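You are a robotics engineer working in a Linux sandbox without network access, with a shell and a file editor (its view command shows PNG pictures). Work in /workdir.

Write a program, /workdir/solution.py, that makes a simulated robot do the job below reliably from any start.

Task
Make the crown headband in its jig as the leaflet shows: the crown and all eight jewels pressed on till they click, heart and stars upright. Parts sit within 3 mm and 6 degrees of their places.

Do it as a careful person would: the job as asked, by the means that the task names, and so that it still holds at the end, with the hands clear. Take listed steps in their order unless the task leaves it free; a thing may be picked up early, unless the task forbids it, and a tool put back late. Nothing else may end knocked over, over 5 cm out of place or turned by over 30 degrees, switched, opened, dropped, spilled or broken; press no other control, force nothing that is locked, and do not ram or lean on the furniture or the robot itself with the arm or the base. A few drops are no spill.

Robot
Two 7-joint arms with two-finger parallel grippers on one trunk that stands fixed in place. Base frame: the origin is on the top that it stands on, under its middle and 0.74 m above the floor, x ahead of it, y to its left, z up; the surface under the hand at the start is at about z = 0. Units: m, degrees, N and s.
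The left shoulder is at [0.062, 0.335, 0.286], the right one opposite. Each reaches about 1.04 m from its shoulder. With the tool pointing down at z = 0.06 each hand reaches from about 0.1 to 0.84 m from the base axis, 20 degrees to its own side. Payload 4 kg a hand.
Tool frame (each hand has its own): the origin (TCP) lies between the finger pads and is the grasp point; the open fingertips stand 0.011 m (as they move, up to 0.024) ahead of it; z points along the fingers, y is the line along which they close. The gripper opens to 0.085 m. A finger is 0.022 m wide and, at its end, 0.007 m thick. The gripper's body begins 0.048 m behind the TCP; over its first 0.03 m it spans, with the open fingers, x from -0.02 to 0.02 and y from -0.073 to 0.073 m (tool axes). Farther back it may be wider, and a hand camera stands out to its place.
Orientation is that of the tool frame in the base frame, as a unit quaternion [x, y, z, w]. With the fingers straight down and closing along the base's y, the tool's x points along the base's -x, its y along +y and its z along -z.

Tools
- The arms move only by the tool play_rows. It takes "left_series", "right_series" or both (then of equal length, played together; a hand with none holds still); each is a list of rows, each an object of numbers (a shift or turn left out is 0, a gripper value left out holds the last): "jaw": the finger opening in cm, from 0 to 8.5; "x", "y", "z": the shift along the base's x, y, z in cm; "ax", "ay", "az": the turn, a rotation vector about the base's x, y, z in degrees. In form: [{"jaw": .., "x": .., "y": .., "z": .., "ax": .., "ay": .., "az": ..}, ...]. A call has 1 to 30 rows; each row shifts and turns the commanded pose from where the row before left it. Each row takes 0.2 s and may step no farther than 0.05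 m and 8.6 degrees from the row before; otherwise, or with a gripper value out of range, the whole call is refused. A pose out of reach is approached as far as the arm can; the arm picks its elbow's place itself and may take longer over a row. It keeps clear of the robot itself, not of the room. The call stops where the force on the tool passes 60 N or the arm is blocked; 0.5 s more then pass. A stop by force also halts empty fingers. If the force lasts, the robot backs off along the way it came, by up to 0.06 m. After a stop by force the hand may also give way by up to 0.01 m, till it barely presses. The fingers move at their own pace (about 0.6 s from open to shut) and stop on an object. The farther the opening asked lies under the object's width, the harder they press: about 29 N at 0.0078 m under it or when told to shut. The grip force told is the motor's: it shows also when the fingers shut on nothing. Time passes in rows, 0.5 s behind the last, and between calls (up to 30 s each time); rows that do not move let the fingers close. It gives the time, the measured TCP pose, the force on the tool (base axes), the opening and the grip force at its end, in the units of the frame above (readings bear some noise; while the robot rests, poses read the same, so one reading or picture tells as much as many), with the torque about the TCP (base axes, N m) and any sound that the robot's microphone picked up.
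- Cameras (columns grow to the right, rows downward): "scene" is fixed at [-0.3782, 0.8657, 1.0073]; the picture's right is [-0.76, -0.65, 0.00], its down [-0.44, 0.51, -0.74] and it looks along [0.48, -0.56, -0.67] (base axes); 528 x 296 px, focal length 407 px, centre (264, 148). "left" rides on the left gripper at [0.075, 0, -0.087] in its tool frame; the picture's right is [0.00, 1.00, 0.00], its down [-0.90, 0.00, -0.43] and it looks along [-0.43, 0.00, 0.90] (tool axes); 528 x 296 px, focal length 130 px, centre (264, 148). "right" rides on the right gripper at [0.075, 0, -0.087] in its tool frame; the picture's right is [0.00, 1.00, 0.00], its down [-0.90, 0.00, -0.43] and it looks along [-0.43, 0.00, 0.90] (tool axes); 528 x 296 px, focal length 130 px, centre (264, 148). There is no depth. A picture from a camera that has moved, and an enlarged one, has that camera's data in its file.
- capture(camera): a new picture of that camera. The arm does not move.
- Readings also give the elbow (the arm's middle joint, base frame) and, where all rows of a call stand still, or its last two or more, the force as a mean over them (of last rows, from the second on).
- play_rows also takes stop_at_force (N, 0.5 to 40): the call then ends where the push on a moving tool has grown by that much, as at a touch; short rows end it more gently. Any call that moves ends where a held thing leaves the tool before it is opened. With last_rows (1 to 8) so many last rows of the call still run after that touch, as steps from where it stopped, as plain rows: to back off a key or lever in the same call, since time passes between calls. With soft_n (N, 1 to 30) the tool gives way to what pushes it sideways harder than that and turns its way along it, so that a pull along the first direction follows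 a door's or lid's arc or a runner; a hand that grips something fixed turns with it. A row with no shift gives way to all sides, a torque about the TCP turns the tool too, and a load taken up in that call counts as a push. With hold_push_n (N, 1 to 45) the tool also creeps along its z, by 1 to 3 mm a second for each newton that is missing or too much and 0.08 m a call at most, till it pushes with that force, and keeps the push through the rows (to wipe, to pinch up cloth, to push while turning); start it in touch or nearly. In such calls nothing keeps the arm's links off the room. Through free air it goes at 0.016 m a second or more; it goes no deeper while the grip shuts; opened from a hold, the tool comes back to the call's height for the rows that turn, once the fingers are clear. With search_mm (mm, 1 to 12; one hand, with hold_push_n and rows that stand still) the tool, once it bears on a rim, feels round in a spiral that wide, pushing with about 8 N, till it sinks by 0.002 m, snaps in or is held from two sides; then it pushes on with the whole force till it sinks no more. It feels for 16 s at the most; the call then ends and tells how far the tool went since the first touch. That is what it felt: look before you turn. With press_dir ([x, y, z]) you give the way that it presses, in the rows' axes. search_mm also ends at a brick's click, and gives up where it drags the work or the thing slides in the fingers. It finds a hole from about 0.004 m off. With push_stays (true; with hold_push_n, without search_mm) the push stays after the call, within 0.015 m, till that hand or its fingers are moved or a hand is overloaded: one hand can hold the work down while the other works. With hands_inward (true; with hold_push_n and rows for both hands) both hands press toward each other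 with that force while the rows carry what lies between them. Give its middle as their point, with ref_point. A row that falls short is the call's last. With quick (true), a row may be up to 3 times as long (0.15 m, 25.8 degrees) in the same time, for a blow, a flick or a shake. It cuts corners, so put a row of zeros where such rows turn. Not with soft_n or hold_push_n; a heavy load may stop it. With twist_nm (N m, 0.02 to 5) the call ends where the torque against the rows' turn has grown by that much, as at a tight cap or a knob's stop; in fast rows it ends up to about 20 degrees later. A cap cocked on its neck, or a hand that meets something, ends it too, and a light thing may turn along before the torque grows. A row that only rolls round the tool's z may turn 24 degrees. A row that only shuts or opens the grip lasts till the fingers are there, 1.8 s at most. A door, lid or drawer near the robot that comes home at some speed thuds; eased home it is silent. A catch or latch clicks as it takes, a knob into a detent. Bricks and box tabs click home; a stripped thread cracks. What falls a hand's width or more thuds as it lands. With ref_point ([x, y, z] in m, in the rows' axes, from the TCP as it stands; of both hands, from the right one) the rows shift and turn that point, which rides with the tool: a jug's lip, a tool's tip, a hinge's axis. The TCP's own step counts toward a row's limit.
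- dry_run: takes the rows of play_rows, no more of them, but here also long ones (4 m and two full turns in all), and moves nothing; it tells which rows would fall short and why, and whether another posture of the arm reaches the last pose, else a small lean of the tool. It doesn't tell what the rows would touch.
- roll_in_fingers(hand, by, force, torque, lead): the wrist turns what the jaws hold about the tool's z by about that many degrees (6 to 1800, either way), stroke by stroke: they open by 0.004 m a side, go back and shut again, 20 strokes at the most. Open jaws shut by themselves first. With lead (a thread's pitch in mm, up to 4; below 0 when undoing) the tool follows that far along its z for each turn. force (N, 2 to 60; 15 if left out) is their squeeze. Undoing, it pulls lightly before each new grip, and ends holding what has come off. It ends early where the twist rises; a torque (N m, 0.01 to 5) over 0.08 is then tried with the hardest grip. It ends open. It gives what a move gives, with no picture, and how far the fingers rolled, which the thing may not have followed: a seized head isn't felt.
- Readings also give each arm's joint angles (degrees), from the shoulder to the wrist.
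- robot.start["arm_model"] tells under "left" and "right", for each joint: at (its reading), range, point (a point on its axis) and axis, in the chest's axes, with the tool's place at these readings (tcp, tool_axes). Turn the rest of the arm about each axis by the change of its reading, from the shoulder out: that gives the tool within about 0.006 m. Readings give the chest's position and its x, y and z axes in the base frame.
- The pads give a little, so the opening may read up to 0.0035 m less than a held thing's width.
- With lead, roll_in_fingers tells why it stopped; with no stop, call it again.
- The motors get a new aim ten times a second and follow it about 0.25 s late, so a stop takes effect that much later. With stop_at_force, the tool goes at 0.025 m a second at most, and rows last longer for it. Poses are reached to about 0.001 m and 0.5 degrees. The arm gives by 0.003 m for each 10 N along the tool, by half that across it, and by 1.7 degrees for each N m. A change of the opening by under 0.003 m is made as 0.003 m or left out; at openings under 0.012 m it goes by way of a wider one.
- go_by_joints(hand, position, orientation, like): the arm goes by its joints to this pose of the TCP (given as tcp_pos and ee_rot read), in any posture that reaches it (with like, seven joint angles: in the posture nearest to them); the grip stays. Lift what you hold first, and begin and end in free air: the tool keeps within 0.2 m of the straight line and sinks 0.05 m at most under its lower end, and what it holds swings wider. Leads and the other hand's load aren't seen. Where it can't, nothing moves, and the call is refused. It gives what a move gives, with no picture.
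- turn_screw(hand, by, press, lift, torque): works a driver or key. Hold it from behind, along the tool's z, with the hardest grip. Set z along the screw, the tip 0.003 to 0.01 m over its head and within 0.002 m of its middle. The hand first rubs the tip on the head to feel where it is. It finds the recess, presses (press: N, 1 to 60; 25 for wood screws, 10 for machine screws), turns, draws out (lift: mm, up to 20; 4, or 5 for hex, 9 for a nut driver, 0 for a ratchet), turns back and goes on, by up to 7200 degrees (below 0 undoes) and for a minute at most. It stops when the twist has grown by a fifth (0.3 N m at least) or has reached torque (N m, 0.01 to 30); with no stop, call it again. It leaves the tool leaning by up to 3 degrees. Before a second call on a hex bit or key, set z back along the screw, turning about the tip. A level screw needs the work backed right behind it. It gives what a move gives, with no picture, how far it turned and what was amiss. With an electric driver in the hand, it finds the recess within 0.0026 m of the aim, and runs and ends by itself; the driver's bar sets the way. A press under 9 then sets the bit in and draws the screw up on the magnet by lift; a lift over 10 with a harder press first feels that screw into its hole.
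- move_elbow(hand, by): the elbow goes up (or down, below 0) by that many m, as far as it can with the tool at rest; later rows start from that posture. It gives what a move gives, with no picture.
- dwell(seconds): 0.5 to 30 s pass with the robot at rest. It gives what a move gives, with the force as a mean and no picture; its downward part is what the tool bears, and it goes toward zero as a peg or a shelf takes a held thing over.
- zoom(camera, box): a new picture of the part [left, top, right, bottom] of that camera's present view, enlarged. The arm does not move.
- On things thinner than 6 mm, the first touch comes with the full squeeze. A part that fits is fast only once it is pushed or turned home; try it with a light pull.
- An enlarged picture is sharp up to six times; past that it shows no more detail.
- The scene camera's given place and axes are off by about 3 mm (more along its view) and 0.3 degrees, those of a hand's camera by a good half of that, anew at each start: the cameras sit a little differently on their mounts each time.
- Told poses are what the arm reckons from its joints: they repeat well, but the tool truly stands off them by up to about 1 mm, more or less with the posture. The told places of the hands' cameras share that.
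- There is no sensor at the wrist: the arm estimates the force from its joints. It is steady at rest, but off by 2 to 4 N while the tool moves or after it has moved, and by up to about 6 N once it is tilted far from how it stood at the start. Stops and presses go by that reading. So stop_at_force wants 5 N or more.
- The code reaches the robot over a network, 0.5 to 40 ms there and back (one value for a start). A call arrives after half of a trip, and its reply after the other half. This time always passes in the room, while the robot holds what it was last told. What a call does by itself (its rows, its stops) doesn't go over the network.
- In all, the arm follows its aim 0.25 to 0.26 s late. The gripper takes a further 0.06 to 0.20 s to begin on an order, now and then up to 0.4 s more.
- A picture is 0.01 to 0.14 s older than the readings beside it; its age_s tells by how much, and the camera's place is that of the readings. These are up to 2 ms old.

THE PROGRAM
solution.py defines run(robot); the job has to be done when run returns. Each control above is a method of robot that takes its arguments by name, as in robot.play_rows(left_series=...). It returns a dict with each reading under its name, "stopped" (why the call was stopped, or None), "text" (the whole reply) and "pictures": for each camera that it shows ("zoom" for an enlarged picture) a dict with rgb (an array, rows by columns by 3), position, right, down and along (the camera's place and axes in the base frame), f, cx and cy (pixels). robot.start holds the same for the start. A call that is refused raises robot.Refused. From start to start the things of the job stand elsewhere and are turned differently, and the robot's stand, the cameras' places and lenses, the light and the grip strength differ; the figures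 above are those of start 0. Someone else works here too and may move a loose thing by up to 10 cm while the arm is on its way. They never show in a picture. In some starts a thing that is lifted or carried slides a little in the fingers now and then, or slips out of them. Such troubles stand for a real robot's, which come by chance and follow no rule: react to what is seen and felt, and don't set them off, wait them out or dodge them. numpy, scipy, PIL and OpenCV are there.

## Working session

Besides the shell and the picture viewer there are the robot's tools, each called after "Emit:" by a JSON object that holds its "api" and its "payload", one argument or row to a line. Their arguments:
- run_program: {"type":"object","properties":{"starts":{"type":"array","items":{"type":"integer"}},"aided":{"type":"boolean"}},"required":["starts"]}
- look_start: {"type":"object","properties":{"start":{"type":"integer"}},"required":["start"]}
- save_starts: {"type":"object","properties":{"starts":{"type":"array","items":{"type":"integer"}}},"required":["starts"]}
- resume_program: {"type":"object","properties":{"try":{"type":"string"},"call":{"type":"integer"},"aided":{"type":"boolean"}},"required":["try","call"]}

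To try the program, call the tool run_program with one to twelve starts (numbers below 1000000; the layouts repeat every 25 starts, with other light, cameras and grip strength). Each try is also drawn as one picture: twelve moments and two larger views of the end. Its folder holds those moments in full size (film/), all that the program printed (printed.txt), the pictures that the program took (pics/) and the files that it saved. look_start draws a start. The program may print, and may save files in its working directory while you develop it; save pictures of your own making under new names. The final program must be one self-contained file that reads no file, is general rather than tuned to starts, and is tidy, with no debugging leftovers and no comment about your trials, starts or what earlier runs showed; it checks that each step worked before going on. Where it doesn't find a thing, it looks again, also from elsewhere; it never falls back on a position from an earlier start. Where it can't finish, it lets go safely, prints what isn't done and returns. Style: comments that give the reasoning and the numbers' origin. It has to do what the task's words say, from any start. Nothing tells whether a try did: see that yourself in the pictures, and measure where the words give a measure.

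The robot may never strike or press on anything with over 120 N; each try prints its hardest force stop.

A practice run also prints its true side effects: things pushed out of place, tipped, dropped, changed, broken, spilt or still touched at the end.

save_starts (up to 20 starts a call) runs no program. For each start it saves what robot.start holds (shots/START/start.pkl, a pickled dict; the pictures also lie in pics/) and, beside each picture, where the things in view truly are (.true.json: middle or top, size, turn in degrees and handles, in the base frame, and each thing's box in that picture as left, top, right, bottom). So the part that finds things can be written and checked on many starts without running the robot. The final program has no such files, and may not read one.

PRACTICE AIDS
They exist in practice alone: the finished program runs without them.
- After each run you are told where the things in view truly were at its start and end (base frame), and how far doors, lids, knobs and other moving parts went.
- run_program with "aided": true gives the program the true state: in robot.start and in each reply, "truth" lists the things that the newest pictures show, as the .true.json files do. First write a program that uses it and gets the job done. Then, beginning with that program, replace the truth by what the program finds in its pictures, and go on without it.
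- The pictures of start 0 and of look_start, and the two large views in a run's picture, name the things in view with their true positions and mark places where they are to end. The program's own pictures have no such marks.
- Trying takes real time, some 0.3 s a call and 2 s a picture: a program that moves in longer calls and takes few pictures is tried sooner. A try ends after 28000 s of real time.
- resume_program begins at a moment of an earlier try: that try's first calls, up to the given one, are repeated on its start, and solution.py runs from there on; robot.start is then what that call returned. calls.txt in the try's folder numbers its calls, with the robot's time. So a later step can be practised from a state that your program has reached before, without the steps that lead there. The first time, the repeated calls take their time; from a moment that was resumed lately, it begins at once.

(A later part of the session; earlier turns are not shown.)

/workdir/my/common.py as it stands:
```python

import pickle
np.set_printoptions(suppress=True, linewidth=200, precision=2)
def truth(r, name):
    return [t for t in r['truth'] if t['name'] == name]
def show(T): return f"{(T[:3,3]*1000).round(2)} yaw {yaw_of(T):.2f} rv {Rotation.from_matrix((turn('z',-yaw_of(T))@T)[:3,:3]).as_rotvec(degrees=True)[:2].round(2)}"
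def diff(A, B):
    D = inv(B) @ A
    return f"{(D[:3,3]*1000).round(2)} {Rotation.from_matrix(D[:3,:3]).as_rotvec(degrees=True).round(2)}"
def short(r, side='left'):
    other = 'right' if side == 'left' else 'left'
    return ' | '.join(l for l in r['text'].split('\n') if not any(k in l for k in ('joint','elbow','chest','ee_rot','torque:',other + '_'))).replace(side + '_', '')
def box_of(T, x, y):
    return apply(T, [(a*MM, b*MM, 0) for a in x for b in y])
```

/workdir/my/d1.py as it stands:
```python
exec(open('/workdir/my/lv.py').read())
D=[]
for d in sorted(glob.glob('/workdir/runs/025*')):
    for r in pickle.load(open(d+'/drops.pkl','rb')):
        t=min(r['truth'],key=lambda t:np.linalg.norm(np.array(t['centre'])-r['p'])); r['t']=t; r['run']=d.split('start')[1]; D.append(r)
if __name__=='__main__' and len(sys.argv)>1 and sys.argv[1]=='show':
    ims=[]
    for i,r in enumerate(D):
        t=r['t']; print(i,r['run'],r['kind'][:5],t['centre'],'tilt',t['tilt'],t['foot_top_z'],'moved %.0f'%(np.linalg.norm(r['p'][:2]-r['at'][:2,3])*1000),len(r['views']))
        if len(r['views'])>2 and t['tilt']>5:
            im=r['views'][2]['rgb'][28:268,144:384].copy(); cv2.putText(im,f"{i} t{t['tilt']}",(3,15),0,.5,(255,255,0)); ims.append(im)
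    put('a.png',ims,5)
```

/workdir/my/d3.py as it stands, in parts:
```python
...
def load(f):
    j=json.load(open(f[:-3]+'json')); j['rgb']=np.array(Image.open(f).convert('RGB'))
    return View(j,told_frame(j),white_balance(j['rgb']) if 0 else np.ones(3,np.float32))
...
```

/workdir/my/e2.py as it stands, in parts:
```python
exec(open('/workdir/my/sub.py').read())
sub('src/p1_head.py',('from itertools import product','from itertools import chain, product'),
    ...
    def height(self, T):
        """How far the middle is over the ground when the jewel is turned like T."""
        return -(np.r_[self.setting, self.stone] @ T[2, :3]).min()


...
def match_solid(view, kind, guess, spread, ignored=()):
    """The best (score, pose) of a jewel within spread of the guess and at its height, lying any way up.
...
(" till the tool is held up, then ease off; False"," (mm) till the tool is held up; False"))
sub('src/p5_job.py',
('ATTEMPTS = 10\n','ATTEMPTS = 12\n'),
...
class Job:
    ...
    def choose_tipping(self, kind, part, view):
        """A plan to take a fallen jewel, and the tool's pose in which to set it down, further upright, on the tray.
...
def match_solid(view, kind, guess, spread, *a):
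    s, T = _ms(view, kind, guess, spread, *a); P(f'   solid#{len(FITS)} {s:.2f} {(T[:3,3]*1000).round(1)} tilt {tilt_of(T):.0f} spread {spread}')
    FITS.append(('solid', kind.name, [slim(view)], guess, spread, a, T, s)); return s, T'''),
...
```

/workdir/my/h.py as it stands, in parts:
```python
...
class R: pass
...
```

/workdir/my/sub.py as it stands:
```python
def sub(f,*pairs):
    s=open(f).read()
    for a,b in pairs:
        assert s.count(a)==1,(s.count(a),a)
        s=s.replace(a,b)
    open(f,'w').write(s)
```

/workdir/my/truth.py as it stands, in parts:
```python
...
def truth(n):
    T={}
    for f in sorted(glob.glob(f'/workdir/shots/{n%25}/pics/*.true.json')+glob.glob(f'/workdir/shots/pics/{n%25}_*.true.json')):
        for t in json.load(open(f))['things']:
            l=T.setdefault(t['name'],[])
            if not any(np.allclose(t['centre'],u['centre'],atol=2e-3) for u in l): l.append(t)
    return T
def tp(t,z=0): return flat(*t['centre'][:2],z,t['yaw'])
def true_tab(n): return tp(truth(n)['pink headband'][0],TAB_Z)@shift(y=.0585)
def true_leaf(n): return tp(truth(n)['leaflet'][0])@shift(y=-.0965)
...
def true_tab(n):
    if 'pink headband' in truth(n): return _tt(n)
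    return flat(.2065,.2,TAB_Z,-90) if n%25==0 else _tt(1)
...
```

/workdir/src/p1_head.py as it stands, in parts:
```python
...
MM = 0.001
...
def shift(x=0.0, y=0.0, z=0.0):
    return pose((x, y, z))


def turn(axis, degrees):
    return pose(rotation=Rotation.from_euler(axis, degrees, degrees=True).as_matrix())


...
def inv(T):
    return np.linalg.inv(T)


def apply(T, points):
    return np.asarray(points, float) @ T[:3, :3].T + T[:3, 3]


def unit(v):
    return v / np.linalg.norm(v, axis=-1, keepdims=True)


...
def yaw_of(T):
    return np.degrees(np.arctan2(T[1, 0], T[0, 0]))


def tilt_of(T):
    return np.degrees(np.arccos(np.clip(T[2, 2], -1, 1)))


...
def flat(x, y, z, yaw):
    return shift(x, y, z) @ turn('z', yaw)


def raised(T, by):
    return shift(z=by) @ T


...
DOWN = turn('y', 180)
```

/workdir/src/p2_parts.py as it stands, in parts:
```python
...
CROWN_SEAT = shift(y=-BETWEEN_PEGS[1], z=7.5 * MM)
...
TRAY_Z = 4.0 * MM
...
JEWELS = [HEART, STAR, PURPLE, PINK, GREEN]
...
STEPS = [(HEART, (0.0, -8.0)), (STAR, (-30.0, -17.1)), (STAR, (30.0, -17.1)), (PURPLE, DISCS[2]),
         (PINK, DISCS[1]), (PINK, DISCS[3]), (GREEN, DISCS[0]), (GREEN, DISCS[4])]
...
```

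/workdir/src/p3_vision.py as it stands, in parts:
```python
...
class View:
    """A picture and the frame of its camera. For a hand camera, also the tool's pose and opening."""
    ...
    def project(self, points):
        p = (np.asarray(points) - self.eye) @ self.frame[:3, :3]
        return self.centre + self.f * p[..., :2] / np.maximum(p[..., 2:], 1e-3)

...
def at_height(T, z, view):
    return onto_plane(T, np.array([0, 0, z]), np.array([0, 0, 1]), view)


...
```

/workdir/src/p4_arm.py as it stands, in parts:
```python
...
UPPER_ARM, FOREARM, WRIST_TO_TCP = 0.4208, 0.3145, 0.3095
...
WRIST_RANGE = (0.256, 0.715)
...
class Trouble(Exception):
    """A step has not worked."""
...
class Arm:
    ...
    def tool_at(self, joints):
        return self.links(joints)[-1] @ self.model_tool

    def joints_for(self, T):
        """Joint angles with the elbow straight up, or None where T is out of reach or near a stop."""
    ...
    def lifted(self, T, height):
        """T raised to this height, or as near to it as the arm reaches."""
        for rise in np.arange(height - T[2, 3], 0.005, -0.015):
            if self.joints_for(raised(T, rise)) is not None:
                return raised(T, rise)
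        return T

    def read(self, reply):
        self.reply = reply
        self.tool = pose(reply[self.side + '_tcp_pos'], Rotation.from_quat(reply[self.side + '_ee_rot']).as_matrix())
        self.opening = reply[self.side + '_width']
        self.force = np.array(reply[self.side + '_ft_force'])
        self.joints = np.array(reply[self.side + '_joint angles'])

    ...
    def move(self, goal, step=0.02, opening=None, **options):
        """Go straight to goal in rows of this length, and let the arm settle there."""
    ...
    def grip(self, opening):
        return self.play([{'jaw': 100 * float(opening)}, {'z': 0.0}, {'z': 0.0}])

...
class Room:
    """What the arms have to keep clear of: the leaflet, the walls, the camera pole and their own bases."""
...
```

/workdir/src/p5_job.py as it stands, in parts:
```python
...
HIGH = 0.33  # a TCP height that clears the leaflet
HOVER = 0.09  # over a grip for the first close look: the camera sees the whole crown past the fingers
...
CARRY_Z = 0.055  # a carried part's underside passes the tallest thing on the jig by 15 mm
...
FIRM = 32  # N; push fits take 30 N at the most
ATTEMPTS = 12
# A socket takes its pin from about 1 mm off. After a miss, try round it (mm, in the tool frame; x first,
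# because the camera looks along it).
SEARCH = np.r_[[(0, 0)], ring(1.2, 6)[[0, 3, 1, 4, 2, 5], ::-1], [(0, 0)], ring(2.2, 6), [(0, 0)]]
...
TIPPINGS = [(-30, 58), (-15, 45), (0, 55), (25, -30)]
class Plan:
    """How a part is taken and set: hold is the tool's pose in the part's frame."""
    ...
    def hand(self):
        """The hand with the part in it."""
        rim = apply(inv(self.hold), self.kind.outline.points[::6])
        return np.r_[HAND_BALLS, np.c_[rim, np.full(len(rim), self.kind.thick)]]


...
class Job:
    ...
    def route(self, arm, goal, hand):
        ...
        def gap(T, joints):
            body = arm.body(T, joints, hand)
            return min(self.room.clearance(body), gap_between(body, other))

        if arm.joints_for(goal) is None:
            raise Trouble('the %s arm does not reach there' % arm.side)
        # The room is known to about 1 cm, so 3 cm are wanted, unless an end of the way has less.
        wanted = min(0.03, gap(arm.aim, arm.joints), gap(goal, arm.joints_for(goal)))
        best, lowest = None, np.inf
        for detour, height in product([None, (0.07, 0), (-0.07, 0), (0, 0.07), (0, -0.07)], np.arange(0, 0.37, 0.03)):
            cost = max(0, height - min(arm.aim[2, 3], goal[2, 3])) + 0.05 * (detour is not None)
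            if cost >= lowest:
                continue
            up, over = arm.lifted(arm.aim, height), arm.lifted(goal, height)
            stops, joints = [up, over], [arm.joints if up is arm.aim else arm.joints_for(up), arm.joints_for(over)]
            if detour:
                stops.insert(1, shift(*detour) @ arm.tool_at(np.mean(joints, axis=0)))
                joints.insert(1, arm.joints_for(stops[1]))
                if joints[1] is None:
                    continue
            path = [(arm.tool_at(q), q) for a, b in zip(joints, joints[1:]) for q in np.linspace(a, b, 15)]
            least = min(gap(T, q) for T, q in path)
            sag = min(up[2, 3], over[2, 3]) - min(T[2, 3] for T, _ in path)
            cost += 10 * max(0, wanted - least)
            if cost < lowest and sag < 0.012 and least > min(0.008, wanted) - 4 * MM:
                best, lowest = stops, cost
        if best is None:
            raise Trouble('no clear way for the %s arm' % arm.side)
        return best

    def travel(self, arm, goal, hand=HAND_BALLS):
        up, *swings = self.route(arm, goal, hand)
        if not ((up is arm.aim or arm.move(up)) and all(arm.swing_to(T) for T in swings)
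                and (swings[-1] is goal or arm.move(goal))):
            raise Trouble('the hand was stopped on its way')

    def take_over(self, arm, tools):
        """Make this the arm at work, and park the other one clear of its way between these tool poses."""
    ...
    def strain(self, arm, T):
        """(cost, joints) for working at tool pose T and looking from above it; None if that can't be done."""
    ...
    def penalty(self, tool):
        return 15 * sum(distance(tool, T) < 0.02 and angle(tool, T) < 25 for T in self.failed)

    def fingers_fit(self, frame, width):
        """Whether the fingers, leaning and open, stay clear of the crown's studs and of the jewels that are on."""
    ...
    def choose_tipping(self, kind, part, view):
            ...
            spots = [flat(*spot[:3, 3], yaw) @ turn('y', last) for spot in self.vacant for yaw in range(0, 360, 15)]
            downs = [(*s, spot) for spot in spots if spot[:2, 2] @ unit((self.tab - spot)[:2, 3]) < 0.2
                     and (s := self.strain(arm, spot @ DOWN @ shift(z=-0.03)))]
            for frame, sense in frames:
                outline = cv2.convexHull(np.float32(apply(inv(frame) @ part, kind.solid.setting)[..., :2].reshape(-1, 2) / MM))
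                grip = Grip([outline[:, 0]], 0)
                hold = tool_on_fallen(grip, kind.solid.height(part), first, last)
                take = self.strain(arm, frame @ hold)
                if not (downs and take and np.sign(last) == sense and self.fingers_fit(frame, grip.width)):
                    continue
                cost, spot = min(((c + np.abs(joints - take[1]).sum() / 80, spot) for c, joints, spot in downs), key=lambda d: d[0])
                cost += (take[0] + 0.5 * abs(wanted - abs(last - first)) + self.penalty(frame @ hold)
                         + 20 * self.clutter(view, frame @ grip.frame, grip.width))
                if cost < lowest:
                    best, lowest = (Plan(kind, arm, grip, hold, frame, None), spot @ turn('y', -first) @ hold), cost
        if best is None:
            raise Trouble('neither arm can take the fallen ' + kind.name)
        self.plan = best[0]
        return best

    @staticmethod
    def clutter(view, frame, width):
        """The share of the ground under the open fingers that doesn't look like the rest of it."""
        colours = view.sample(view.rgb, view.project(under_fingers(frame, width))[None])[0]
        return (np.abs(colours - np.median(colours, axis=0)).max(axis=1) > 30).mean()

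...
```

```bash
cd /workdir && cat my/lv.py my/truth.py; cat > my/d4.py <<'EOF'
exec(open('/workdir/my/d1.py').read().split("if __name__")[0])
import time
K={k.name:k for k in JEWELS}
def full(d):
    return View(dict(rgb=d['rgb'],f=d['f'],cx=d['centre'][0],cy=d['centre'][1]),d['frame'],np.ones(3,np.float32),d['tool'],d['opening'])
def dr(v,k,T):
    s=k.solid; shown=np.max(np.dot(s.faces,unit(apply(inv(T),v.eye))),axis=0)>0.1; im=v.rgb.clip(0,255).astype(np.uint8).copy()
    for p in v.project(apply(T,s.points[shown])): cv2.circle(im,(int(round((p[0]-.5)*16)),int(round((p[1]-.5)*16))),8,(255,255,0),-1,cv2.LINE_AA,4)
    return im
if __name__=='__main__':
  ims=[]
  for i,r in enumerate(D):
    if not r['views']: continue
    t=r['t']; k=K[r['kind']]; line=f"{i} {r['kind'][:4]} t{t['tilt']:3.0f} z{r['p'][2]*1000:.0f}"
    for j in (0,1,2):
        if j>=len(r['views']): continue
        v=full(r['views'][j]); t0=time.time()
        s,T=match_solid(v,k,shift(*r['p'][:2],k.rest_z),0.025 if j==0 else 0.008)
        tl=tilt_of(T); T=at_height(T,r['p'][2],v)
        line+=f" | {s:.2f} t{tl:3.0f}{' ' if abs(tl-t['tilt'])<5 else 'X'} err {((T[:2,3]-r['p'][:2])*1000).round(0)} {time.time()-t0:.1f}s"
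    print(line)
EOF
OMP_NUM_THREADS=1 python3 my/d4.py
```

```text
import glob,pickle,sys
exec(''.join(open(f).read() for f in sorted(glob.glob('/workdir/src/p[1234]*.py'))))
exec(open('/workdir/my/common.py').read())
from PIL import Image
def mk(d):
    v=View.__new__(View); v.__dict__.update(d); v.rgb=v.rgb.astype(np.float32); return v
def rect(v,T,w,h,res,grid=10,marks=None):
    nx,ny=int(w/res),int(h/res)
    X,Y=np.meshgrid((np.arange(nx)+.5-nx/2)*res,-(np.arange(ny)+.5-ny/2)*res)
    P=apply(T,np.dstack([X,Y,0*X])*MM)
    uv=(v.project(P)-.5).astype(np.float32)
    im=cv2.remap(v.rgb,uv[...,0],uv[...,1],cv2.INTER_CUBIC).clip(0,255).astype(np.uint8)
    if grid:
        ov=im.copy()
        for k in range(-30,31):
            x=int(round(nx/2+k*grid/res)); y=int(round(ny/2-k*grid/res))
            cv2.line(ov,(x,0),(x,ny),(0,255,255),1); cv2.line(ov,(0,y),(nx,y),(0,255,255),1)
            cv2.putText(ov,str(k*grid),(x+1,10),0,0.35,(255,255,255)); cv2.putText(ov,str(k*grid),(0,y-1),0,0.35,(255,255,255))
        im=cv2.addWeighted(im,0.7,ov,0.3,0)
    if marks is not None:
        for p in marks: cv2.circle(im,(int(round((nx/2+p[0]/res-.5)*16)),int(round((ny/2-p[1]/res-.5)*16))),12,(0,255,0),-1,cv2.LINE_AA,4)
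    return im
def put(name,ims,cols):
    h=max(i.shape[0] for i in ims); w=max(i.shape[1] for i in ims)
    M=np.zeros((h*((len(ims)+cols-1)//cols),w*cols,3),np.uint8)
    for k,i in enumerate(ims): M[h*(k//cols):h*(k//cols)+i.shape[0],w*(k%cols):w*(k%cols)+i.shape[1]]=i
    Image.fromarray(M).save('/workdir/pics/'+name)
def draw(v,T,outline,col=(0,255,0)):
    im=v.rgb.clip(0,255).astype(np.uint8).copy()
    for p in v.project(apply(T,outline.points))[::2]:
        if np.abs(p).max()<2000: cv2.circle(im,(int(round((p[0]-.5)*16)),int(round((p[1]-.5)*16))),10,col,-1,cv2.LINE_AA,4)
    return im
import json,glob
def truth(n):
    T={}
    for f in sorted(glob.glob(f'/workdir/shots/{n%25}/pics/*.true.json')+glob.glob(f'/workdir/shots/pics/{n%25}_*.true.json')):
        for t in json.load(open(f))['things']:
            l=T.setdefault(t['name'],[])
            if not any(np.allclose(t['centre'],u['centre'],atol=2e-3) for u in l): l.append(t)
    return T
def tp(t,z=0): return flat(*t['centre'][:2],z,t['yaw'])
def true_tab(n): return tp(truth(n)['pink headband'][0],TAB_Z)@shift(y=.0585)
def true_leaf(n): return tp(truth(n)['leaflet'][0])@shift(y=-.0965)
_tt=true_tab
def true_tab(n):
    if 'pink headband' in truth(n): return _tt(n)
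    return flat(.2065,.2,TAB_Z,-90) if n%25==0 else _tt(1)
def pic(f):
    j=json.load(open(f[:-4]+'.json')); j['rgb']=np.array(Image.open(f).convert('RGB')); return j
def surveys():
    import re
    for d in sorted(glob.glob('/workdir/runs/*')):
        n=int(d.split('start')[1]); r=int(d.split('/')[-1][:3])
        if r==9:
            o=pickle.load(open(d+'/ov.pkl','rb')); ps=[o['start']['pictures']['scene']]+[o[h]['pictures'][h] for h in('left','right')]
        elif r>=15:
            try: ps=[pic(sorted(glob.glob(d+f'/pics/*_{c}.png'))[k]) for c,k in(('scene',0),('left',1),('right',1))]
            except Exception as e: continue
        else: continue
        yield d.split('/')[-1],n,[View(p,told_frame(p),white_balance(p['rgb'])) for p in ps]
0 red  t180 z10 | 0.60 t180  err [-2. -0.] 2.7s | 0.68 t180  err [-2. -0.] 1.8s | 0.61 t180  err [-2. -0.] 1.7s
1 blue t180 z6 | 0.64 t180  err [3. 0.] 0.6s | 0.69 t180  err [3. 0.] 0.4s | 0.65 t180  err [3. 1.] 0.4s
3 purp t  0 z10 | 0.53 t  0  err [-1. -1.] 0.9s | 0.62 t  0  err [-1. -0.] 0.6s | 0.63 t  0  err [-1. -1.] 0.5s
4 pink t  0 z6 | 0.68 t  0  err [0. 1.] 0.8s | 0.70 t  0  err [0. 1.] 0.5s | 0.65 t  0  err [-0.  1.] 0.5s
6 gree t180 z6 | 0.57 t141X err [-1.  3.] 0.8s | 0.63 t180  err [-0.  1.] 0.5s | 0.52 t180  err [-0.  0.] 0.5s
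7 gree t180 z10 | 0.53 t180  err [-1. -1.] 0.7s | 0.54 t180  err [-1. -1.] 0.5s | 0.58 t180  err [-2. -1.] 0.5s
8 red  t  0 z10 | 0.58 t  0  err [1. 1.] 2.5s | 0.63 t  0  err [1. 0.] 1.7s | 0.61 t  0  err [2. 1.] 1.7s
9 blue t180 z6 | 0.47 t180  err [ 1. -0.] 0.5s | 0.55 t180  err [ 1. -0.] 0.4s | 0.43 t180  err [1. 0.] 0.4s
10 purp t  0 z26 | 0.50 t  0  err [ 1. -0.] 0.8s | 0.52 t  0  err [ 1. -0.] 0.5s | 0.52 t  0  err [1. 0.] 0.5s
11 pink t141 z11 | 0.47 t  0X err [-11. -19.] 0.8s | 0.45 t141  err [3. 1.] 0.5s | 0.48 t141  err [4. 1.] 0.6s
13 gree t 90 z25 | 0.48 t 90  err [ 2. -2.] 0.8s | 0.54 t 90  err [ 2. -2.] 0.6s | 0.44 t 90  err [ 1. -1.] 0.6s
14 red  t  0 z6 | 0.69 t  0  err [1. 1.] 2.8s | 0.74 t  0  err [1. 1.] 1.8s | 0.68 t  0  err [1. 1.] 1.8s
16 blue t180 z6 | 0.55 t180  err [2. 1.] 0.6s | 0.54 t180  err [2. 1.] 0.4s | 0.56 t180  err [2. 2.] 0.4s
17 purp t 90 z7 | 0.40 t 90  err [1. 2.] 0.8s | 0.44 t 90  err [1. 2.] 0.5s | 0.44 t 90  err [1. 2.] 0.5s
18 pink t  0 z6 | 0.70 t  0  err [ 0. -0.] 0.8s | 0.68 t  0  err [ 0. -0.] 0.5s | 0.60 t  0  err [-0. -0.] 0.5s
19 pink t 90 z7 | 0.42 t 90  err [-1. -2.] 0.8s | 0.48 t 90  err [-1. -2.] 0.5s | 0.42 t 90  err [-0. -2.] 0.5s
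20 gree t 90 z7 | 0.50 t 90  err [2. 0.] 0.8s | 0.61 t 90  err [2. 0.] 0.5s | 0.57 t 90  err [ 2. -0.] 0.5s
21 gree t 90 z7 | 0.38 t 90  err [1. 0.] 0.8s | 0.43 t 90  err [1. 0.] 0.5s | 0.43 t 90  err [1. 0.] 0.5s
22 blue t180 z6 | 0.41 t180  err [-2.  0.] 0.5s | 0.47 t180  err [-2.  0.] 0.4s | 0.48 t180  err [-2.  1.] 0.4s
23 blue t180 z6 | 0.61 t180  err [2. 0.] 0.6s | 0.64 t180  err [2. 0.] 0.4s | 0.46 t180  err [2. 0.] 0.4s
24 purp t180 z6 | 0.45 t180  err [-0.  0.] 0.8s | 0.40 t141X err [-3.  2.] 0.5s | 0.05 t141X err [4. 7.] 0.5s
25 pink t  0 z24 | 0.46 t  0  err [0. 0.] 0.7s | 0.48 t  0  err [0. 0.] 0.5s | 0.44 t  0  err [0. 0.] 0.5s
26 pink t180 z6 | 0.61 t141X err [-4.  1.] 0.7s | 0.60 t180  err [-1.  0.] 0.5s | 0.60 t180  err [-1.  0.] 0.5s
27 gree t  0 z10 | 0.66 t  0  err [ 0. -0.] 0.7s | 0.66 t  0  err [1. 0.] 0.5s | 0.64 t  0  err [ 1. -0.] 0.5s
28 gree t180 z10 | 0.67 t141X err [0. 4.] 0.7s | 0.69 t180  err [0. 1.] 0.5s | 0.67 t180  err [0. 2.] 0.5s
29 red  t 24 z11 | 0.43 t  0X err [-2. -1.] 2.5s | 0.47 t  0X err [-2. -1.] 1.7s | 0.44 t  0X err [-1. -1.] 1.7s
30 blue t  0 z33 | 0.51 t  0  err [-1.  0.] 0.5s | 0.58 t  0  err [0. 0.] 0.4s | 0.15 t180X err [14. -3.] 0.4s
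31 blue t180 z10 | 0.54 t180  err [-0. -2.] 0.5s | 0.54 t180  err [-0. -2.] 0.4s | 0.59 t180  err [-0. -2.] 0.4s
34 gree t  0 z10 | 0.61 t  0  err [ 1. -0.] 0.8s | 0.58 t  0  err [ 0. -1.] 0.5s | 0.59 t  0  err [ 1. -0.] 0.5s
36 blue t  0 z6 | 0.53 t  0  err [1. 0.] 0.5s | 0.55 t  0  err [ 1. -0.] 0.4s | 0.54 t  0  err [ 1. -0.] 0.4s
37 purp t180 z6 | 0.50 t141X err [2. 1.] 0.7s | 0.48 t180  err [-0. -0.] 0.5s | 0.44 t180  err [-0. -0.] 0.5s
39 gree t141 z11 | 0.58 t  0X err [-1. 24.] 0.7s | 0.41 t141  err [-2.  1.] 0.5s | 0.40 t141  err [-2.  1.] 0.5s
40 gree t  0 z6 | 0.68 t  0  err [-1. -2.] 0.7s | 0.65 t  0  err [-1. -2.] 0.5s | 0.60 t  0  err [-1. -1.] 0.5s
```

```bash
cd /workdir && cat > my/h2.py <<'EOF'
exec(open('/workdir/my/h.py').read().split("def sim(")[0])
Job.clutter=staticmethod(lambda *a:0)
def sim(n,rng):
    global STAT; STAT={}
    r=R(); r.start=pickle.load(open(f'/workdir/shots/{n}/start.pkl','rb')); j=Job(r); T=truth(n)
    j.tab=true_tab(n); j.leaflet=true_leaf(n); j.room=Room(j.tab,j.leaflet,j.arms); j.crown=j.tab@CROWN_SEAT
    for a in j.arms: a.move(shift(.275,np.copysign(.17,a.shoulder[1]),HIGH)@DOWN)
    tray=tp(T['jewel tray'][0]) if 'jewel tray' in T else flat(.161,-.143,0,-85)
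    offs=[(0,0),(-.05,.05),(.05,-.05),(0,.05),(.05,0),(-.05,0),(.05,.05),(-.05,-.05)]; out=[]
    for k,(kind,xy) in enumerate(STEPS):
        j.vacant.append(tray@shift(*offs[k],TRAY_Z))
        u=rng.uniform(0,.6); p=j.vacant[-1][:2,3]*(1-u)+u*j.tab[:2,3]+rng.normal(0,.03,2)
        rests=[X for X in kind.solid.rests if tilt_of(X)>45]; tl=rng.choice(sorted({round(tilt_of(X)) for X in rests}))
        rests=[X for X in rests if abs(tilt_of(X)-tl)<1]; X=rests[rng.integers(len(rests))]
        part=shift(*p,kind.solid.height(X))@X; t0=time.time()
        try:
            plan,down=j.choose_tipping(kind,part,None); a=plan.arm; take=plan.part@plan.hold
            after=down@inv(take)@part
            j.take_over(a,[take,down]); j.travel(a,raised(take,.05)); a.move(take); a.move(raised(a.aim,CARRY_Z+.01)); j.travel(a,raised(down,CARRY_Z),plan.hand()); a.move(raised(down,CARRY_Z))
            out.append(f"{kind.name[:2]}{tl}>{tilt_of(after):.0f}{a.side[0]}w{plan.grip.width*1000:.0f}")
        except Trouble as e: out.append(f'!{kind.name[:2]}{tl}'+str(e)[:9])
    print(n,*out,{k:round(float(v),3) for k,v in STAT.items()},f'{time.time()-t0:.1f}s',flush=True)
seed=int(sys.argv[1])
for n in (map(int,sys.argv[2:]) if sys.argv[2:] else range(25)): sim(n,np.random.default_rng(seed*100+n))
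EOF
(OMP_NUM_THREADS=1 python3 my/h2.py 1 $(seq 0 12) > /tmp/a.txt 2>&1 &  OMP_NUM_THREADS=1 python3 my/h2.py 1 $(seq 13 24) > /tmp/b.txt 2>&1; wait); cat /tmp/a.txt /tmp/b.txt
```

```text
0 re90>35rw22 bl180>92lw20 bl180>92lw20 pu180>92lw15 pi90>35lw15 pi141>86rw15 gr180>92lw15 gr90>30lw15 {'gap': 0.03, 'arms': 0.184, 'carry': 0.095} 0.3s
Traceback (most recent call last):
  File "/workdir/my/h2.py", line 24, in <module>
    for n in (map(int,sys.argv[2:]) if sys.argv[2:] else range(25)): sim(n,np.random.default_rng(seed*100+n))
                                                                     ~~~^^^^^^^^^^^^^^^^^^^^^^^^^^^^^^^^^^^^^
  File "/workdir/my/h2.py", line 19, in sim
    j.take_over(a,[take,down]); j.travel(a,raised(take,.05)); a.move(take); a.move(raised(a.aim,CARRY_Z+.01)); j.travel(a,raised(down,CARRY_Z),plan.hand()); a.move(raised(down,CARRY_Z))
    ~~~~~~~~~~~^^^^^^^^^^^^^^^
  File "<string>", line 1027, in take_over
TypeError: unsupported operand type(s) for -: 'NoneType' and 'float'
13 re90>35rw22 bl90>30rw21 !bl90neither a pu180>92rw15 pi141>86rw15 !pi90neither a !gr141no clear  gr180>92rw15 {'gap': 0.035, 'arms': 0.234, 'carry': 0.097} 0.8s
14 re90>35rw22 !bl90no clear  bl90>35rw21 pu90>35rw15 !pi90no clear  pi180>92rw15 gr141>86rw15 gr90>35rw15 {'gap': 0.035, 'arms': 0.234, 'carry': 0.1} 0.2s
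Traceback (most recent call last):
  File "/workdir/my/h2.py", line 24, in <module>
    for n in (map(int,sys.argv[2:]) if sys.argv[2:] else range(25)): sim(n,np.random.default_rng(seed*100+n))
                                                                     ~~~^^^^^^^^^^^^^^^^^^^^^^^^^^^^^^^^^^^^^
  File "/workdir/my/h2.py", line 19, in sim
    j.take_over(a,[take,down]); j.travel(a,raised(take,.05)); a.move(take); a.move(raised(a.aim,CARRY_Z+.01)); j.travel(a,raised(down,CARRY_Z),plan.hand()); a.move(raised(down,CARRY_Z))
    ~~~~~~~~~~~^^^^^^^^^^^^^^^
  File "<string>", line 1027, in take_over
TypeError: unsupported operand type(s) for -: 'NoneType' and 'float'
```

```bash
cd /workdir && cat my/sub.py && python3 - <<'EOF'
exec(open('my/sub.py').read())
sub('src/p5_job.py',
("""[None, (0.07, 0), (-0.07, 0), (0, 0.07), (0, -0.07)], np.arange(0, 0.37, 0.03)):""",
 """DETOURS, np.arange(0, 0.37, 0.03)):"""),
("""                stops.insert(1, shift(*detour) @ arm.tool_at(np.mean(joints, axis=0)))
""","""                stops.insert(1, arm.lifted(shift(*detour) @ arm.tool_at(np.mean(joints, axis=0)), height))
"""),
("""            sag = min(up[2, 3], over[2, 3]) - min(T[2, 3] for T, _ in path)
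            cost += 10 * max(0, wanted - least)
            if cost < lowest and sag < 0.012 and least > min(0.008, wanted) - 4 * MM:
""","""            # A swing sags where the tool's lean changes; the robot refuses more than 5 cm.
            floor = max(min(arm.aim[2, 3], goal[2, 3]) - 0.012, min(up[2, 3], over[2, 3]) - 0.035)
            cost += 10 * max(0, wanted - least)
            if cost < lowest and min(T[2, 3] for T, _ in path) > floor and least > min(0.008, wanted) - 4 * MM:
"""),
("""ATTEMPTS = 12
""","""ATTEMPTS = 12
DETOURS = [None, (0, 0), (0.07, 0), (-0.07, 0), (0, 0.07), (0, -0.07)]  # a stop halfway, and how far aside
"""),
("""        best, lowest = None, np.inf
        for arm, (first, last) in product(self.arms, TIPPINGS):""","""        ways = []
        for arm, (first, last) in product(self.arms, TIPPINGS):"""),
("""                if not (downs and take and np.sign(last) == sense and self.fingers_fit(frame, grip.width)):
                    continue
                cost, spot = min(((c + np.abs(joints - take[1]).sum() / 80, spot) for c, joints, spot in downs), key=lambda d: d[0])
                cost += (take[0] + 0.5 * abs(wanted - abs(last - first)) + self.penalty(frame @ hold)
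                         + 20 * self.clutter(view, frame @ grip.frame, grip.width))
                if cost < lowest:
                    best, lowest = (Plan(kind, arm, grip, hold, frame, None), spot @ turn('y', -first) @ hold), cost
        if best is None:
            raise Trouble('neither arm can take the fallen ' + kind.name)
        self.plan = best[0]
        return best
""","""                if take and np.sign(last - first) == sense and self.fingers_fit(frame, grip.width):
                    plan = Plan(kind, arm, grip, hold, frame, None)
                    base = (take[0] + 0.5 * abs(wanted - abs(last - first)) + self.penalty(frame @ hold)
                            + 20 * self.clutter(view, frame @ grip.frame, grip.width))
                    ways += [(base + cost + np.abs(joints - take[1]).sum() / 80, plan, spot @ turn('y', -first) @ hold)
                             for cost, joints, spot in downs]
        for _, plan, down in sorted(ways, key=lambda way: way[0]):
            if self.strain(plan.arm, down):
                self.plan = plan
                return plan, down
        raise Trouble('neither arm can take the fallen ' + kind.name)
"""))
EOF
(OMP_NUM_THREADS=1 python3 my/h2.py 1 $(seq 0 12) > /tmp/a.txt 2>&1 &  OMP_NUM_THREADS=1 python3 my/h2.py 1 $(seq 13 24) > /tmp/b.txt 2>&1; wait); cat /tmp/a.txt /tmp/b.txt
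```

```text
def sub(f,*pairs):
    s=open(f).read()
    for a,b in pairs:
        assert s.count(a)==1,(s.count(a),a)
        s=s.replace(a,b)
    open(f,'w').write(s)
0 re90>35rw22 bl180>92lw20 bl180>92lw20 pu180>92lw15 pi90>35lw15 pi141>86rw15 gr180>92lw15 gr90>30lw15 {'gap': 0.03, 'arms': 0.184, 'carry': 0.095} 0.4s
1 !re90neither a bl90>35rw21 !bl90neither a pu180>92rw15 pi141>86rw15 pi90>35rw15 gr180>92rw15 gr180>92rw15 {'gap': 0.035, 'arms': 0.225, 'carry': 0.095} 1.0s
2 re90>35lw22 bl180>125lw20 !bl90neither a pu180>125lw15 pi180>125lw15 pi180>125lw15 gr180>125lw15 gr180>120lw15 {'gap': 0.031, 'arms': 0.135, 'carry': 0.094, 'detour': 1.0} 1.2s
3 re180>92lw21 bl180>92lw20 bl180>92lw20 pu90>35lw15 pi90>35lw15 pi141>86lw15 gr90>35lw15 gr90>35rw15 {'gap': 0.035, 'arms': 0.101, 'carry': 0.095, 'detour': 1.0} 0.3s
4 re90>35rw22 bl90>35rw21 bl90>35rw21 pu180>92rw15 pi141>86rw15 pi90>35rw15 gr180>92rw15 !gr141neither a {'gap': 0.036, 'arms': 0.234, 'carry': 0.097} 0.2s
5 re180>120rw21 bl90>30rw21 bl180>92rw20 pu90>35rw15 pi180>92rw15 pi180>92rw15 gr90>35rw15 !gr90neither a {'gap': 0.035, 'arms': 0.234, 'carry': 0.12} 0.2s
6 re90>35lw22 bl180>92lw20 bl90>35lw21 pu90>35lw15 pi141>86lw15 pi180>92lw15 gr90>35rw15 gr90>35lw15 {'gap': 0.031, 'arms': 0.123, 'carry': 0.097} 0.3s
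7 !re90neither a bl90>35rw21 bl90>35rw21 pu90>35rw15 pi90>35rw15 pi141>86rw15 gr141>86rw15 gr141>53rw15 {'gap': 0.036, 'arms': 0.234, 'carry': 0.097} 0.3s
8 !re90neither a bl90>35rw21 bl90>35rw21 pu90>35rw15 pi90>35rw15 pi180>92rw15 gr180>92rw15 gr180>92rw15 {'gap': 0.035, 'arms': 0.234, 'carry': 0.097} 1.0s
9 !re90neither a !bl90neither a bl180>92rw20 pu141>86rw15 pi90>35rw15 pi90>35rw15 gr180>92rw15 gr90>35rw15 {'gap': 0.036, 'arms': 0.234, 'carry': 0.096} 0.2s
10 re180>120rw21 bl180>120rw20 bl180>92rw20 pu180>92rw15 pi90>35rw15 pi180>92rw15 gr90>35rw15 gr180>92rw15 {'gap': 0.036, 'arms': 0.234, 'carry': 0.094} 1.0s
11 re90>35rw22 bl90>35rw21 !bl90neither a pu141>86rw15 pi141>86rw15 pi141>86rw15 gr141>86rw15 gr141>86rw15 {'gap': 0.035, 'arms': 0.234, 'carry': 0.1} 0.3s
12 re180>120rw21 bl180>120rw20 bl90>35rw21 pu180>92rw15 pi141>86rw15 !pi141neither a gr90>35rw15 gr180>92rw15 {'gap': 0.035, 'arms': 0.234, 'carry': 0.097} 1.1s
13 re90>35rw22 bl90>30rw21 !bl90neither a pu180>92rw15 pi141>86rw15 !pi90neither a gr141>86rw15 gr180>92rw15 {'gap': 0.035, 'arms': 0.234, 'carry': 0.097} 1.0s
14 re90>35rw22 bl90>35rw21 bl90>35rw21 pu90>35rw15 pi90>35rw15 pi180>92rw15 gr141>86rw15 gr90>35rw15 {'gap': 0.035, 'arms': 0.234, 'carry': 0.1} 0.3s
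15 re90>35rw24 bl180>92rw20 bl90>35rw21 pu180>92rw15 pi141>86rw15 pi141>86rw15 gr90>35rw15 gr90>35rw15 {'gap': 0.035, 'arms': 0.234, 'carry': 0.097} 0.3s
16 re180>92lw22 bl180>92lw20 bl180>92lw20 pu141>86rw15 pi141>86rw15 pi141>86lw15 gr180>92lw15 !gr90no clear  {'gap': 0.034, 'arms': 0.045, 'carry': 0.097, 'detour': 1.0} 1.0s
17 re180>125lw22 bl90>35lw21 bl180>125lw20 pu90>30lw15 pi90>30lw15 pi180>120lw15 gr90>30lw15 gr141>81lw15 {'gap': 0.018, 'arms': 0.13, 'carry': 0.094, 'detour': 4.0} 0.5s
18 re180>125rw21 !bl90neither a bl90>35rw21 pu180>92rw15 pi90>35rw15 pi180>92rw15 gr90>35rw15 !gr90neither a {'gap': 0.035, 'arms': 0.234, 'carry': 0.097} 0.2s
19 re180>120rw22 bl90>35rw21 bl90>35rw21 pu141>86rw15 pi141>86rw15 pi90>35rw15 gr141>86rw15 gr141>81rw15 {'gap': 0.035, 'arms': 0.234, 'carry': 0.097} 0.3s
20 re90>35rw22 bl180>92rw20 bl180>92rw20 pu180>92rw15 pi180>92rw15 pi141>86rw15 gr180>92rw15 gr141>86rw15 {'gap': 0.035, 'arms': 0.234, 'carry': 0.1} 0.3s
21 re180>92rw22 bl180>92rw20 bl180>92rw20 !pu141neither a pi141>86rw15 pi141>86rw15 gr90>35rw15 gr180>92rw15 {'gap': 0.035, 'arms': 0.234, 'carry': 0.096} 1.0s
22 re90>35rw22 bl90>35rw21 bl180>92rw20 pu90>35rw15 pi90>35rw15 pi141>86rw15 gr141>86rw15 gr90>35rw15 {'gap': 0.035, 'arms': 0.234, 'carry': 0.097} 0.3s
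23 !re90neither a !bl90neither a bl90>35rw21 !pu90neither a !pi90neither a !pi90neither a !gr90neither a !gr141neither a {'gap': 0.035, 'arms': 0.234, 'carry': 0.097} 0.2s
24 !re90neither a bl180>120rw20 bl180>92rw20 pu141>86rw15 pi141>86rw15 pi141>86rw15 gr141>86rw15 gr90>30rw15 {'gap': 0.036, 'arms': 0.234, 'carry': 0.096} 0.3s
```

```bash
cd /workdir && python3 - <<'EOF'
exec(open('/workdir/my/h.py').read().split("def sim(")[0])
r=R(); r.start=pickle.load(open(f'/workdir/shots/23/start.pkl','rb')); j=Job(r); T=truth(23)
print(r.start['arm_model']['right']['range'])
print({k:[t['centre'] for t in v] for k,v in T.items()})
n=23
j.tab=true_tab(n); j.leaflet=true_leaf(n); j.room=Room(j.tab,j.leaflet,j.arms)
a=j.arms[1]; print(a.shoulder)
for p in [(0.16,-0.14),(0.12,-0.18),(0.2,-0.19),(0.22,-0.24)]:
    print(p)
    for lean in (-30,-15,0,15,25,45,58):
        s=''
        for yaw in range(0,360,10):
            X=flat(*p,0.02,yaw)@turn('y',lean)@DOWN
            w=apply(X,(0,0,-WRIST_TO_TCP))-a.shoulder
            if j.strain(a,X): s+='#'
            elif np.linalg.norm(w)<WRIST_RANGE[0]: s+='n'
            elif a.joints_for(X) is None: s+='j'
            elif a.joints_for(raised(X,HOVER)) is None: s+='h'
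            else: s+='c'
        l=''.join('#' if j.strain(j.arms[0],flat(*p,0.02,yaw)@turn('y',lean)@DOWN) else '.' for yaw in range(0,360,10))
        print(f'{lean:4d}',s,l)
EOF
```

```text
[[-175.0, 175.0], [-126.0, 126.0], [-175.0, 175.0], [2.0, 145.0], [-175.0, 175.0], [-117.0, 117.0], [-175.0, 175.0]]
{'gold crown': [[0.177, -0.107, 0.007]], 'red heart jewel': [[0.337, -0.495, 0.01]], 'blue star jewel': [[0.306, -0.43, 0.01], [0.369, -0.557, 0.01]], 'green round jewel': [[0.273, -0.525, 0.01], [0.4, -0.463, 0.01]], 'pink round jewel': [[0.384, -0.51, 0.01], [0.321, -0.541, 0.01]], 'purple round jewel': [[0.353, -0.447, 0.01]], 'leaflet': [[0.494, -0.12, 0.133]], 'jewel tray': [[0.337, -0.494, 0.005]]}
[ 0.06 -0.33  0.29]
(0.16, -0.14)
 -30 nnnnnnnnnnnnnnn#################c#nn .........###############............
 -15 nnnnnnnnnnnnnnnnnn##############nnnn ############################..######
   0 nnnnnnnnnnnnnnnnnnnnnnnnnnnnnnnnnnnn ###########################....#####
  15 jjjjjjjjjjjjjjnnnnnnnnnnnnnnnnnnnnnn ##########..##############......####
  25 jjjjjjjjjjjjjjjjnnnnnnnnnnnnnnnnnnjj #######...............##........####
  45 jjjjjjjjjjjjjjjjjjnnnnnnnnnnnnnnjjjj #####...........................####
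  58 jjjjjjjjjjjjjjjjjjhnnnnnnnnnnnnjjjjj ##................................##
(0.12, -0.18)
 -30 nnnnnnnnnnnnnnnnnn############cccnnn ...........#############............
 -15 nnnnnnnnnnnnnnnnnnnnnnnnnnnnnnnnnnnn .........##################..###....
   0 nnnnnnnnnnnnnnnnnnnnnnnnnnnnnnnnnnnn ##########################....######
  15 nnnnnnnnnnnnnnnnnnnnnnnnnnnnnnnnnnnn ##############.........#.......#####
  25 njjjjjjjjjjjjnnnnnnnnnnnnnnnnnnnnnnn #######........................#####
  45 jjjjjjjjjjjjjjjjjnnnnnnnnnnnnnnnnjjj ####............................####
  58 jjjjjjjjjjjjjjjjjjhnnnnnnnnnnnnnjjjj ####.............##...............##
(0.2, -0.19)
 -30 nnnnnnnnnnnnnn##################nnnn ........#################........#..
 -15 nnnnnnnnnnnnnnnnnn##########nnnnnnnn ############################..######
   0 nnnnnnnnnnnnnnnnnnnnnnnnnnnnnnnnnnnn ###########################....#####
  15 jjjjjjjjjjnnnnnnnnnnnnnnnnnnnnnnnnnn ##########################......####
  25 jjjjjjjjjjjjjnnnnnnnnnnnnnnnnnnnnjjj #########....########....#......####
  45 jjjjjjjjjjjjjjjjnnnnnnnnnnnnnnjjjjjj #####.............................##
  58 jjjjjjjjjjjjjjjjhnnnnnnnnnnnnhjjjjjj ##.................................#
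(0.22, -0.24)
 -30 nnnnnnnnnnnnn#################nnnnnn #...............##########......####
 -15 nnnnnnnnnnnnnnnnnn#######nnnnnnnnnnn ############################..######
   0 nnnnnnnnnnnnnnnnnnnnnnnnnnnnnnnnnnnn ###########################....#####
  15 jjjjjjjnnnnnnnnnnnnnnnnnnnnnnnnnnnnn ###########################.....####
  25 jjjjjjjjjjjnnnnnnnnnnnnnnnnnnnnnjjjj ##########...######.....##......####
  45 jjjjjjjjjjjjjjnnnnnnnnnnnnnnnjjjjjjj ######..............................
  58 jjjjjjjjjjjjjjjnnnnnnnnnnnnhjjjjjjjj .##.................................
```

```bash
cd /workdir && python3 - <<'EOF'
exec(open('/workdir/my/h.py').read().split("def sim(")[0])
for n in range(25):
    T=truth(n); tab=true_tab(n)
    f=lambda k: (inv(tab)@tp(T[k][0]))[:2,3].round(3) if k in T else None
    print(n, tab[:2,3].round(3), round(yaw_of(tab)), 'tray',T['jewel tray'][0]['centre'][:2] if 'jewel tray' in T else None, f('jewel tray'), 'crown', f('gold crown'), 'origin', inv(tab)[:2,3].round(2))
r=R(); r.start=pickle.load(open(f'/workdir/shots/23/start.pkl','rb')); j=Job(r); T=truth(23)
n=23
j.tab=true_tab(n); j.leaflet=true_leaf(n); j.room=Room(j.tab,j.leaflet,j.arms)
a=j.arms[1]
for p in [(0.337,-0.495),(0.38,-0.51),(0.3,-0.43)]:
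    print(p)
    for lean in (-30,-15,0,15,30,45,58):
        s=''
        for yaw in range(0,360,10):
            X=flat(*p,0.02,yaw)@turn('y',lean)@DOWN
            w=apply(X,(0,0,-WRIST_TO_TCP))-a.shoulder
            if j.strain(a,X): s+='#' if X[:2,2]@unit((j.tab-X)[:2,3])>-0.2 else '+'
            elif np.linalg.norm(w)<WRIST_RANGE[0]: s+='n'
            elif a.joints_for(X) is None: s+='j'
            elif a.joints_for(raised(X,HOVER)) is None: s+='h'
            else: s+='c'
        print(f'{lean:4d}',s)
EOF
```

```text
0 [0.21 0.2 ] -90 tray [0.21, -0.089] [0.29 0.  ] crown [-0.23  0.08] origin [ 0.2  -0.21]
1 [ 0.29 -0.28] -45 tray [0.414, -0.498] [ 0.24 -0.07] crown [-0.17 -0.  ] origin [-0.4  -0.01]
2 [ 0.21 -0.1 ] -90 tray [0.224, -0.292] [0.19 0.02] crown [-0.21 -0.08] origin [-0.1  -0.21]
3 [0.21 0.1 ] -90 tray None None crown [-0.18  0.01] origin [ 0.1  -0.21]
4 [ 0.29 -0.28] -45 tray [0.401, -0.527] [ 0.26 -0.1 ] crown [-0.19  0.02] origin [-0.4  -0.01]
5 [ 0.29 -0.28] -45 tray [0.354, -0.56] [ 0.25 -0.15] crown [-0.21 -0.06] origin [-0.4  -0.01]
6 [0.21 0.1 ] -90 tray [0.22, -0.152] [0.25 0.01] crown [-0.2 -0. ] origin [ 0.1  -0.21]
7 [ 0.29 -0.28] -45 tray [0.396, -0.501] [ 0.23 -0.08] crown [-0.19 -0.03] origin [-0.4  -0.01]
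8 [ 0.29 -0.28] -45 tray [0.418, -0.554] [ 0.29 -0.1 ] crown [-0.16 -0.  ] origin [-0.4  -0.01]
9 [ 0.29 -0.28] -45 tray [0.364, -0.523] [ 0.23 -0.12] crown [-0.22 -0.02] origin [-0.4  -0.01]
10 [ 0.29 -0.28] -45 tray [0.39, -0.524] [ 0.25 -0.1 ] crown [-0.2   0.06] origin [-0.4  -0.01]
11 [ 0.29 -0.28] -45 tray [0.442, -0.524] [ 0.28 -0.06] crown [-0.18 -0.05] origin [-0.4  -0.01]
12 [ 0.29 -0.28] -45 tray [0.388, -0.499] [ 0.23 -0.09] crown [-0.18 -0.03] origin [-0.4  -0.01]
13 [ 0.25 -0.24] -45 tray [0.393, -0.475] [ 0.26 -0.07] crown [-0.21  0.06] origin [-0.35 -0.01]
14 [ 0.29 -0.28] -45 tray [0.456, -0.505] [ 0.28 -0.04] crown [-0.27 -0.04] origin [-0.4  -0.01]
15 [ 0.29 -0.28] -45 tray [0.418, -0.511] [ 0.26 -0.07] crown [-0.2  -0.03] origin [-0.4  -0.01]
16 [0.21 0.1 ] -90 tray [0.159, -0.125] [ 0.23 -0.05] crown [-0.15  0.03] origin [ 0.1  -0.21]
17 [0.21 0.  ] -90 tray [0.229, -0.286] [0.29 0.02] crown [-0.25 -0.01] origin [-0.   -0.21]
18 [ 0.29 -0.28] -45 tray [0.392, -0.46] [ 0.2  -0.05] crown None origin [-0.4  -0.01]
19 [ 0.29 -0.28] -45 tray [0.38, -0.534] [ 0.25 -0.12] crown [-0.2   0.03] origin [-0.4  -0.01]
20 [ 0.29 -0.28] -45 tray [0.438, -0.517] [ 0.28 -0.06] crown [-0.15 -0.06] origin [-0.4  -0.01]
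21 [ 0.29 -0.28] -45 tray [0.398, -0.529] [ 0.26 -0.1 ] crown [-0.16 -0.06] origin [-0.4  -0.01]
22 [ 0.29 -0.28] -45 tray [0.466, -0.511] [ 0.29 -0.04] crown [-0.18  0.01] origin [-0.4  -0.01]
23 [ 0.29 -0.28] -45 tray [0.337, -0.494] [ 0.19 -0.12] crown [-0.2   0.04] origin [-0.4  -0.01]
24 [ 0.29 -0.28] -45 tray [0.391, -0.524] [ 0.25 -0.1 ] crown [-0.2  -0.07] origin [-0.4  -0.01]
(0.337, -0.495)
 -30 nnnj##################+++++jnnnnnnnn
 -15 jjj######################+++jjjnnnnn
   0 ###############################jjjj#
  15 j######+++jjjnnnnnjjj########jjjjjjj
  30 jjjj++jjjjnnnnnnnnnnnjjjj##jjjjjjjjj
  45 jjjjjjjjjjnnnnnnnnnnnjjjjjjjjjjjjjjj
  58 jjjjjjjjjjjnnnnnnnnnjjjjjjjjjjjjjjjj
(0.38, -0.51)
 -30 njjj###################++++jjjnnnnnn
 -15 jj########################++++jjjjjj
   0 ################################jjjj
  15 j#######++++jjjjjjjj##########jjjjjj
  30 jj###++++jjjnnnnnnnjjj#######jjjjjjj
  45 jjjj+jjjjjjnnnnnnnnnjjjjjj#jjjjjjjjj
  58 jjjjjjjjjjjjnnnnnnnnjjjjjjjjjjjjjjjj
(0.3, -0.43)
 -30 nnnnn################++++++nnnnnnnnn
 -15 nnnnnn##################+++nnnnnnnnn
   0 jjjjjjjjjjjjjjjjjjjjjjjjjjjjjjjjjjjj
  15 jjjj##+jjnnnnnnnnnnnnnnnjj###jjjjjjj
  30 jjjjjjjjjnnnnnnnnnnnnnnjjjjjjjjjjjjj
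  45 jjjjjjjjjjnnnnnnnnnnnnnjjjjjjjjjjjjj
  58 jjjjjjjjjjhnnnnnnnnnnnhjjjjjjjjjjjjj
```

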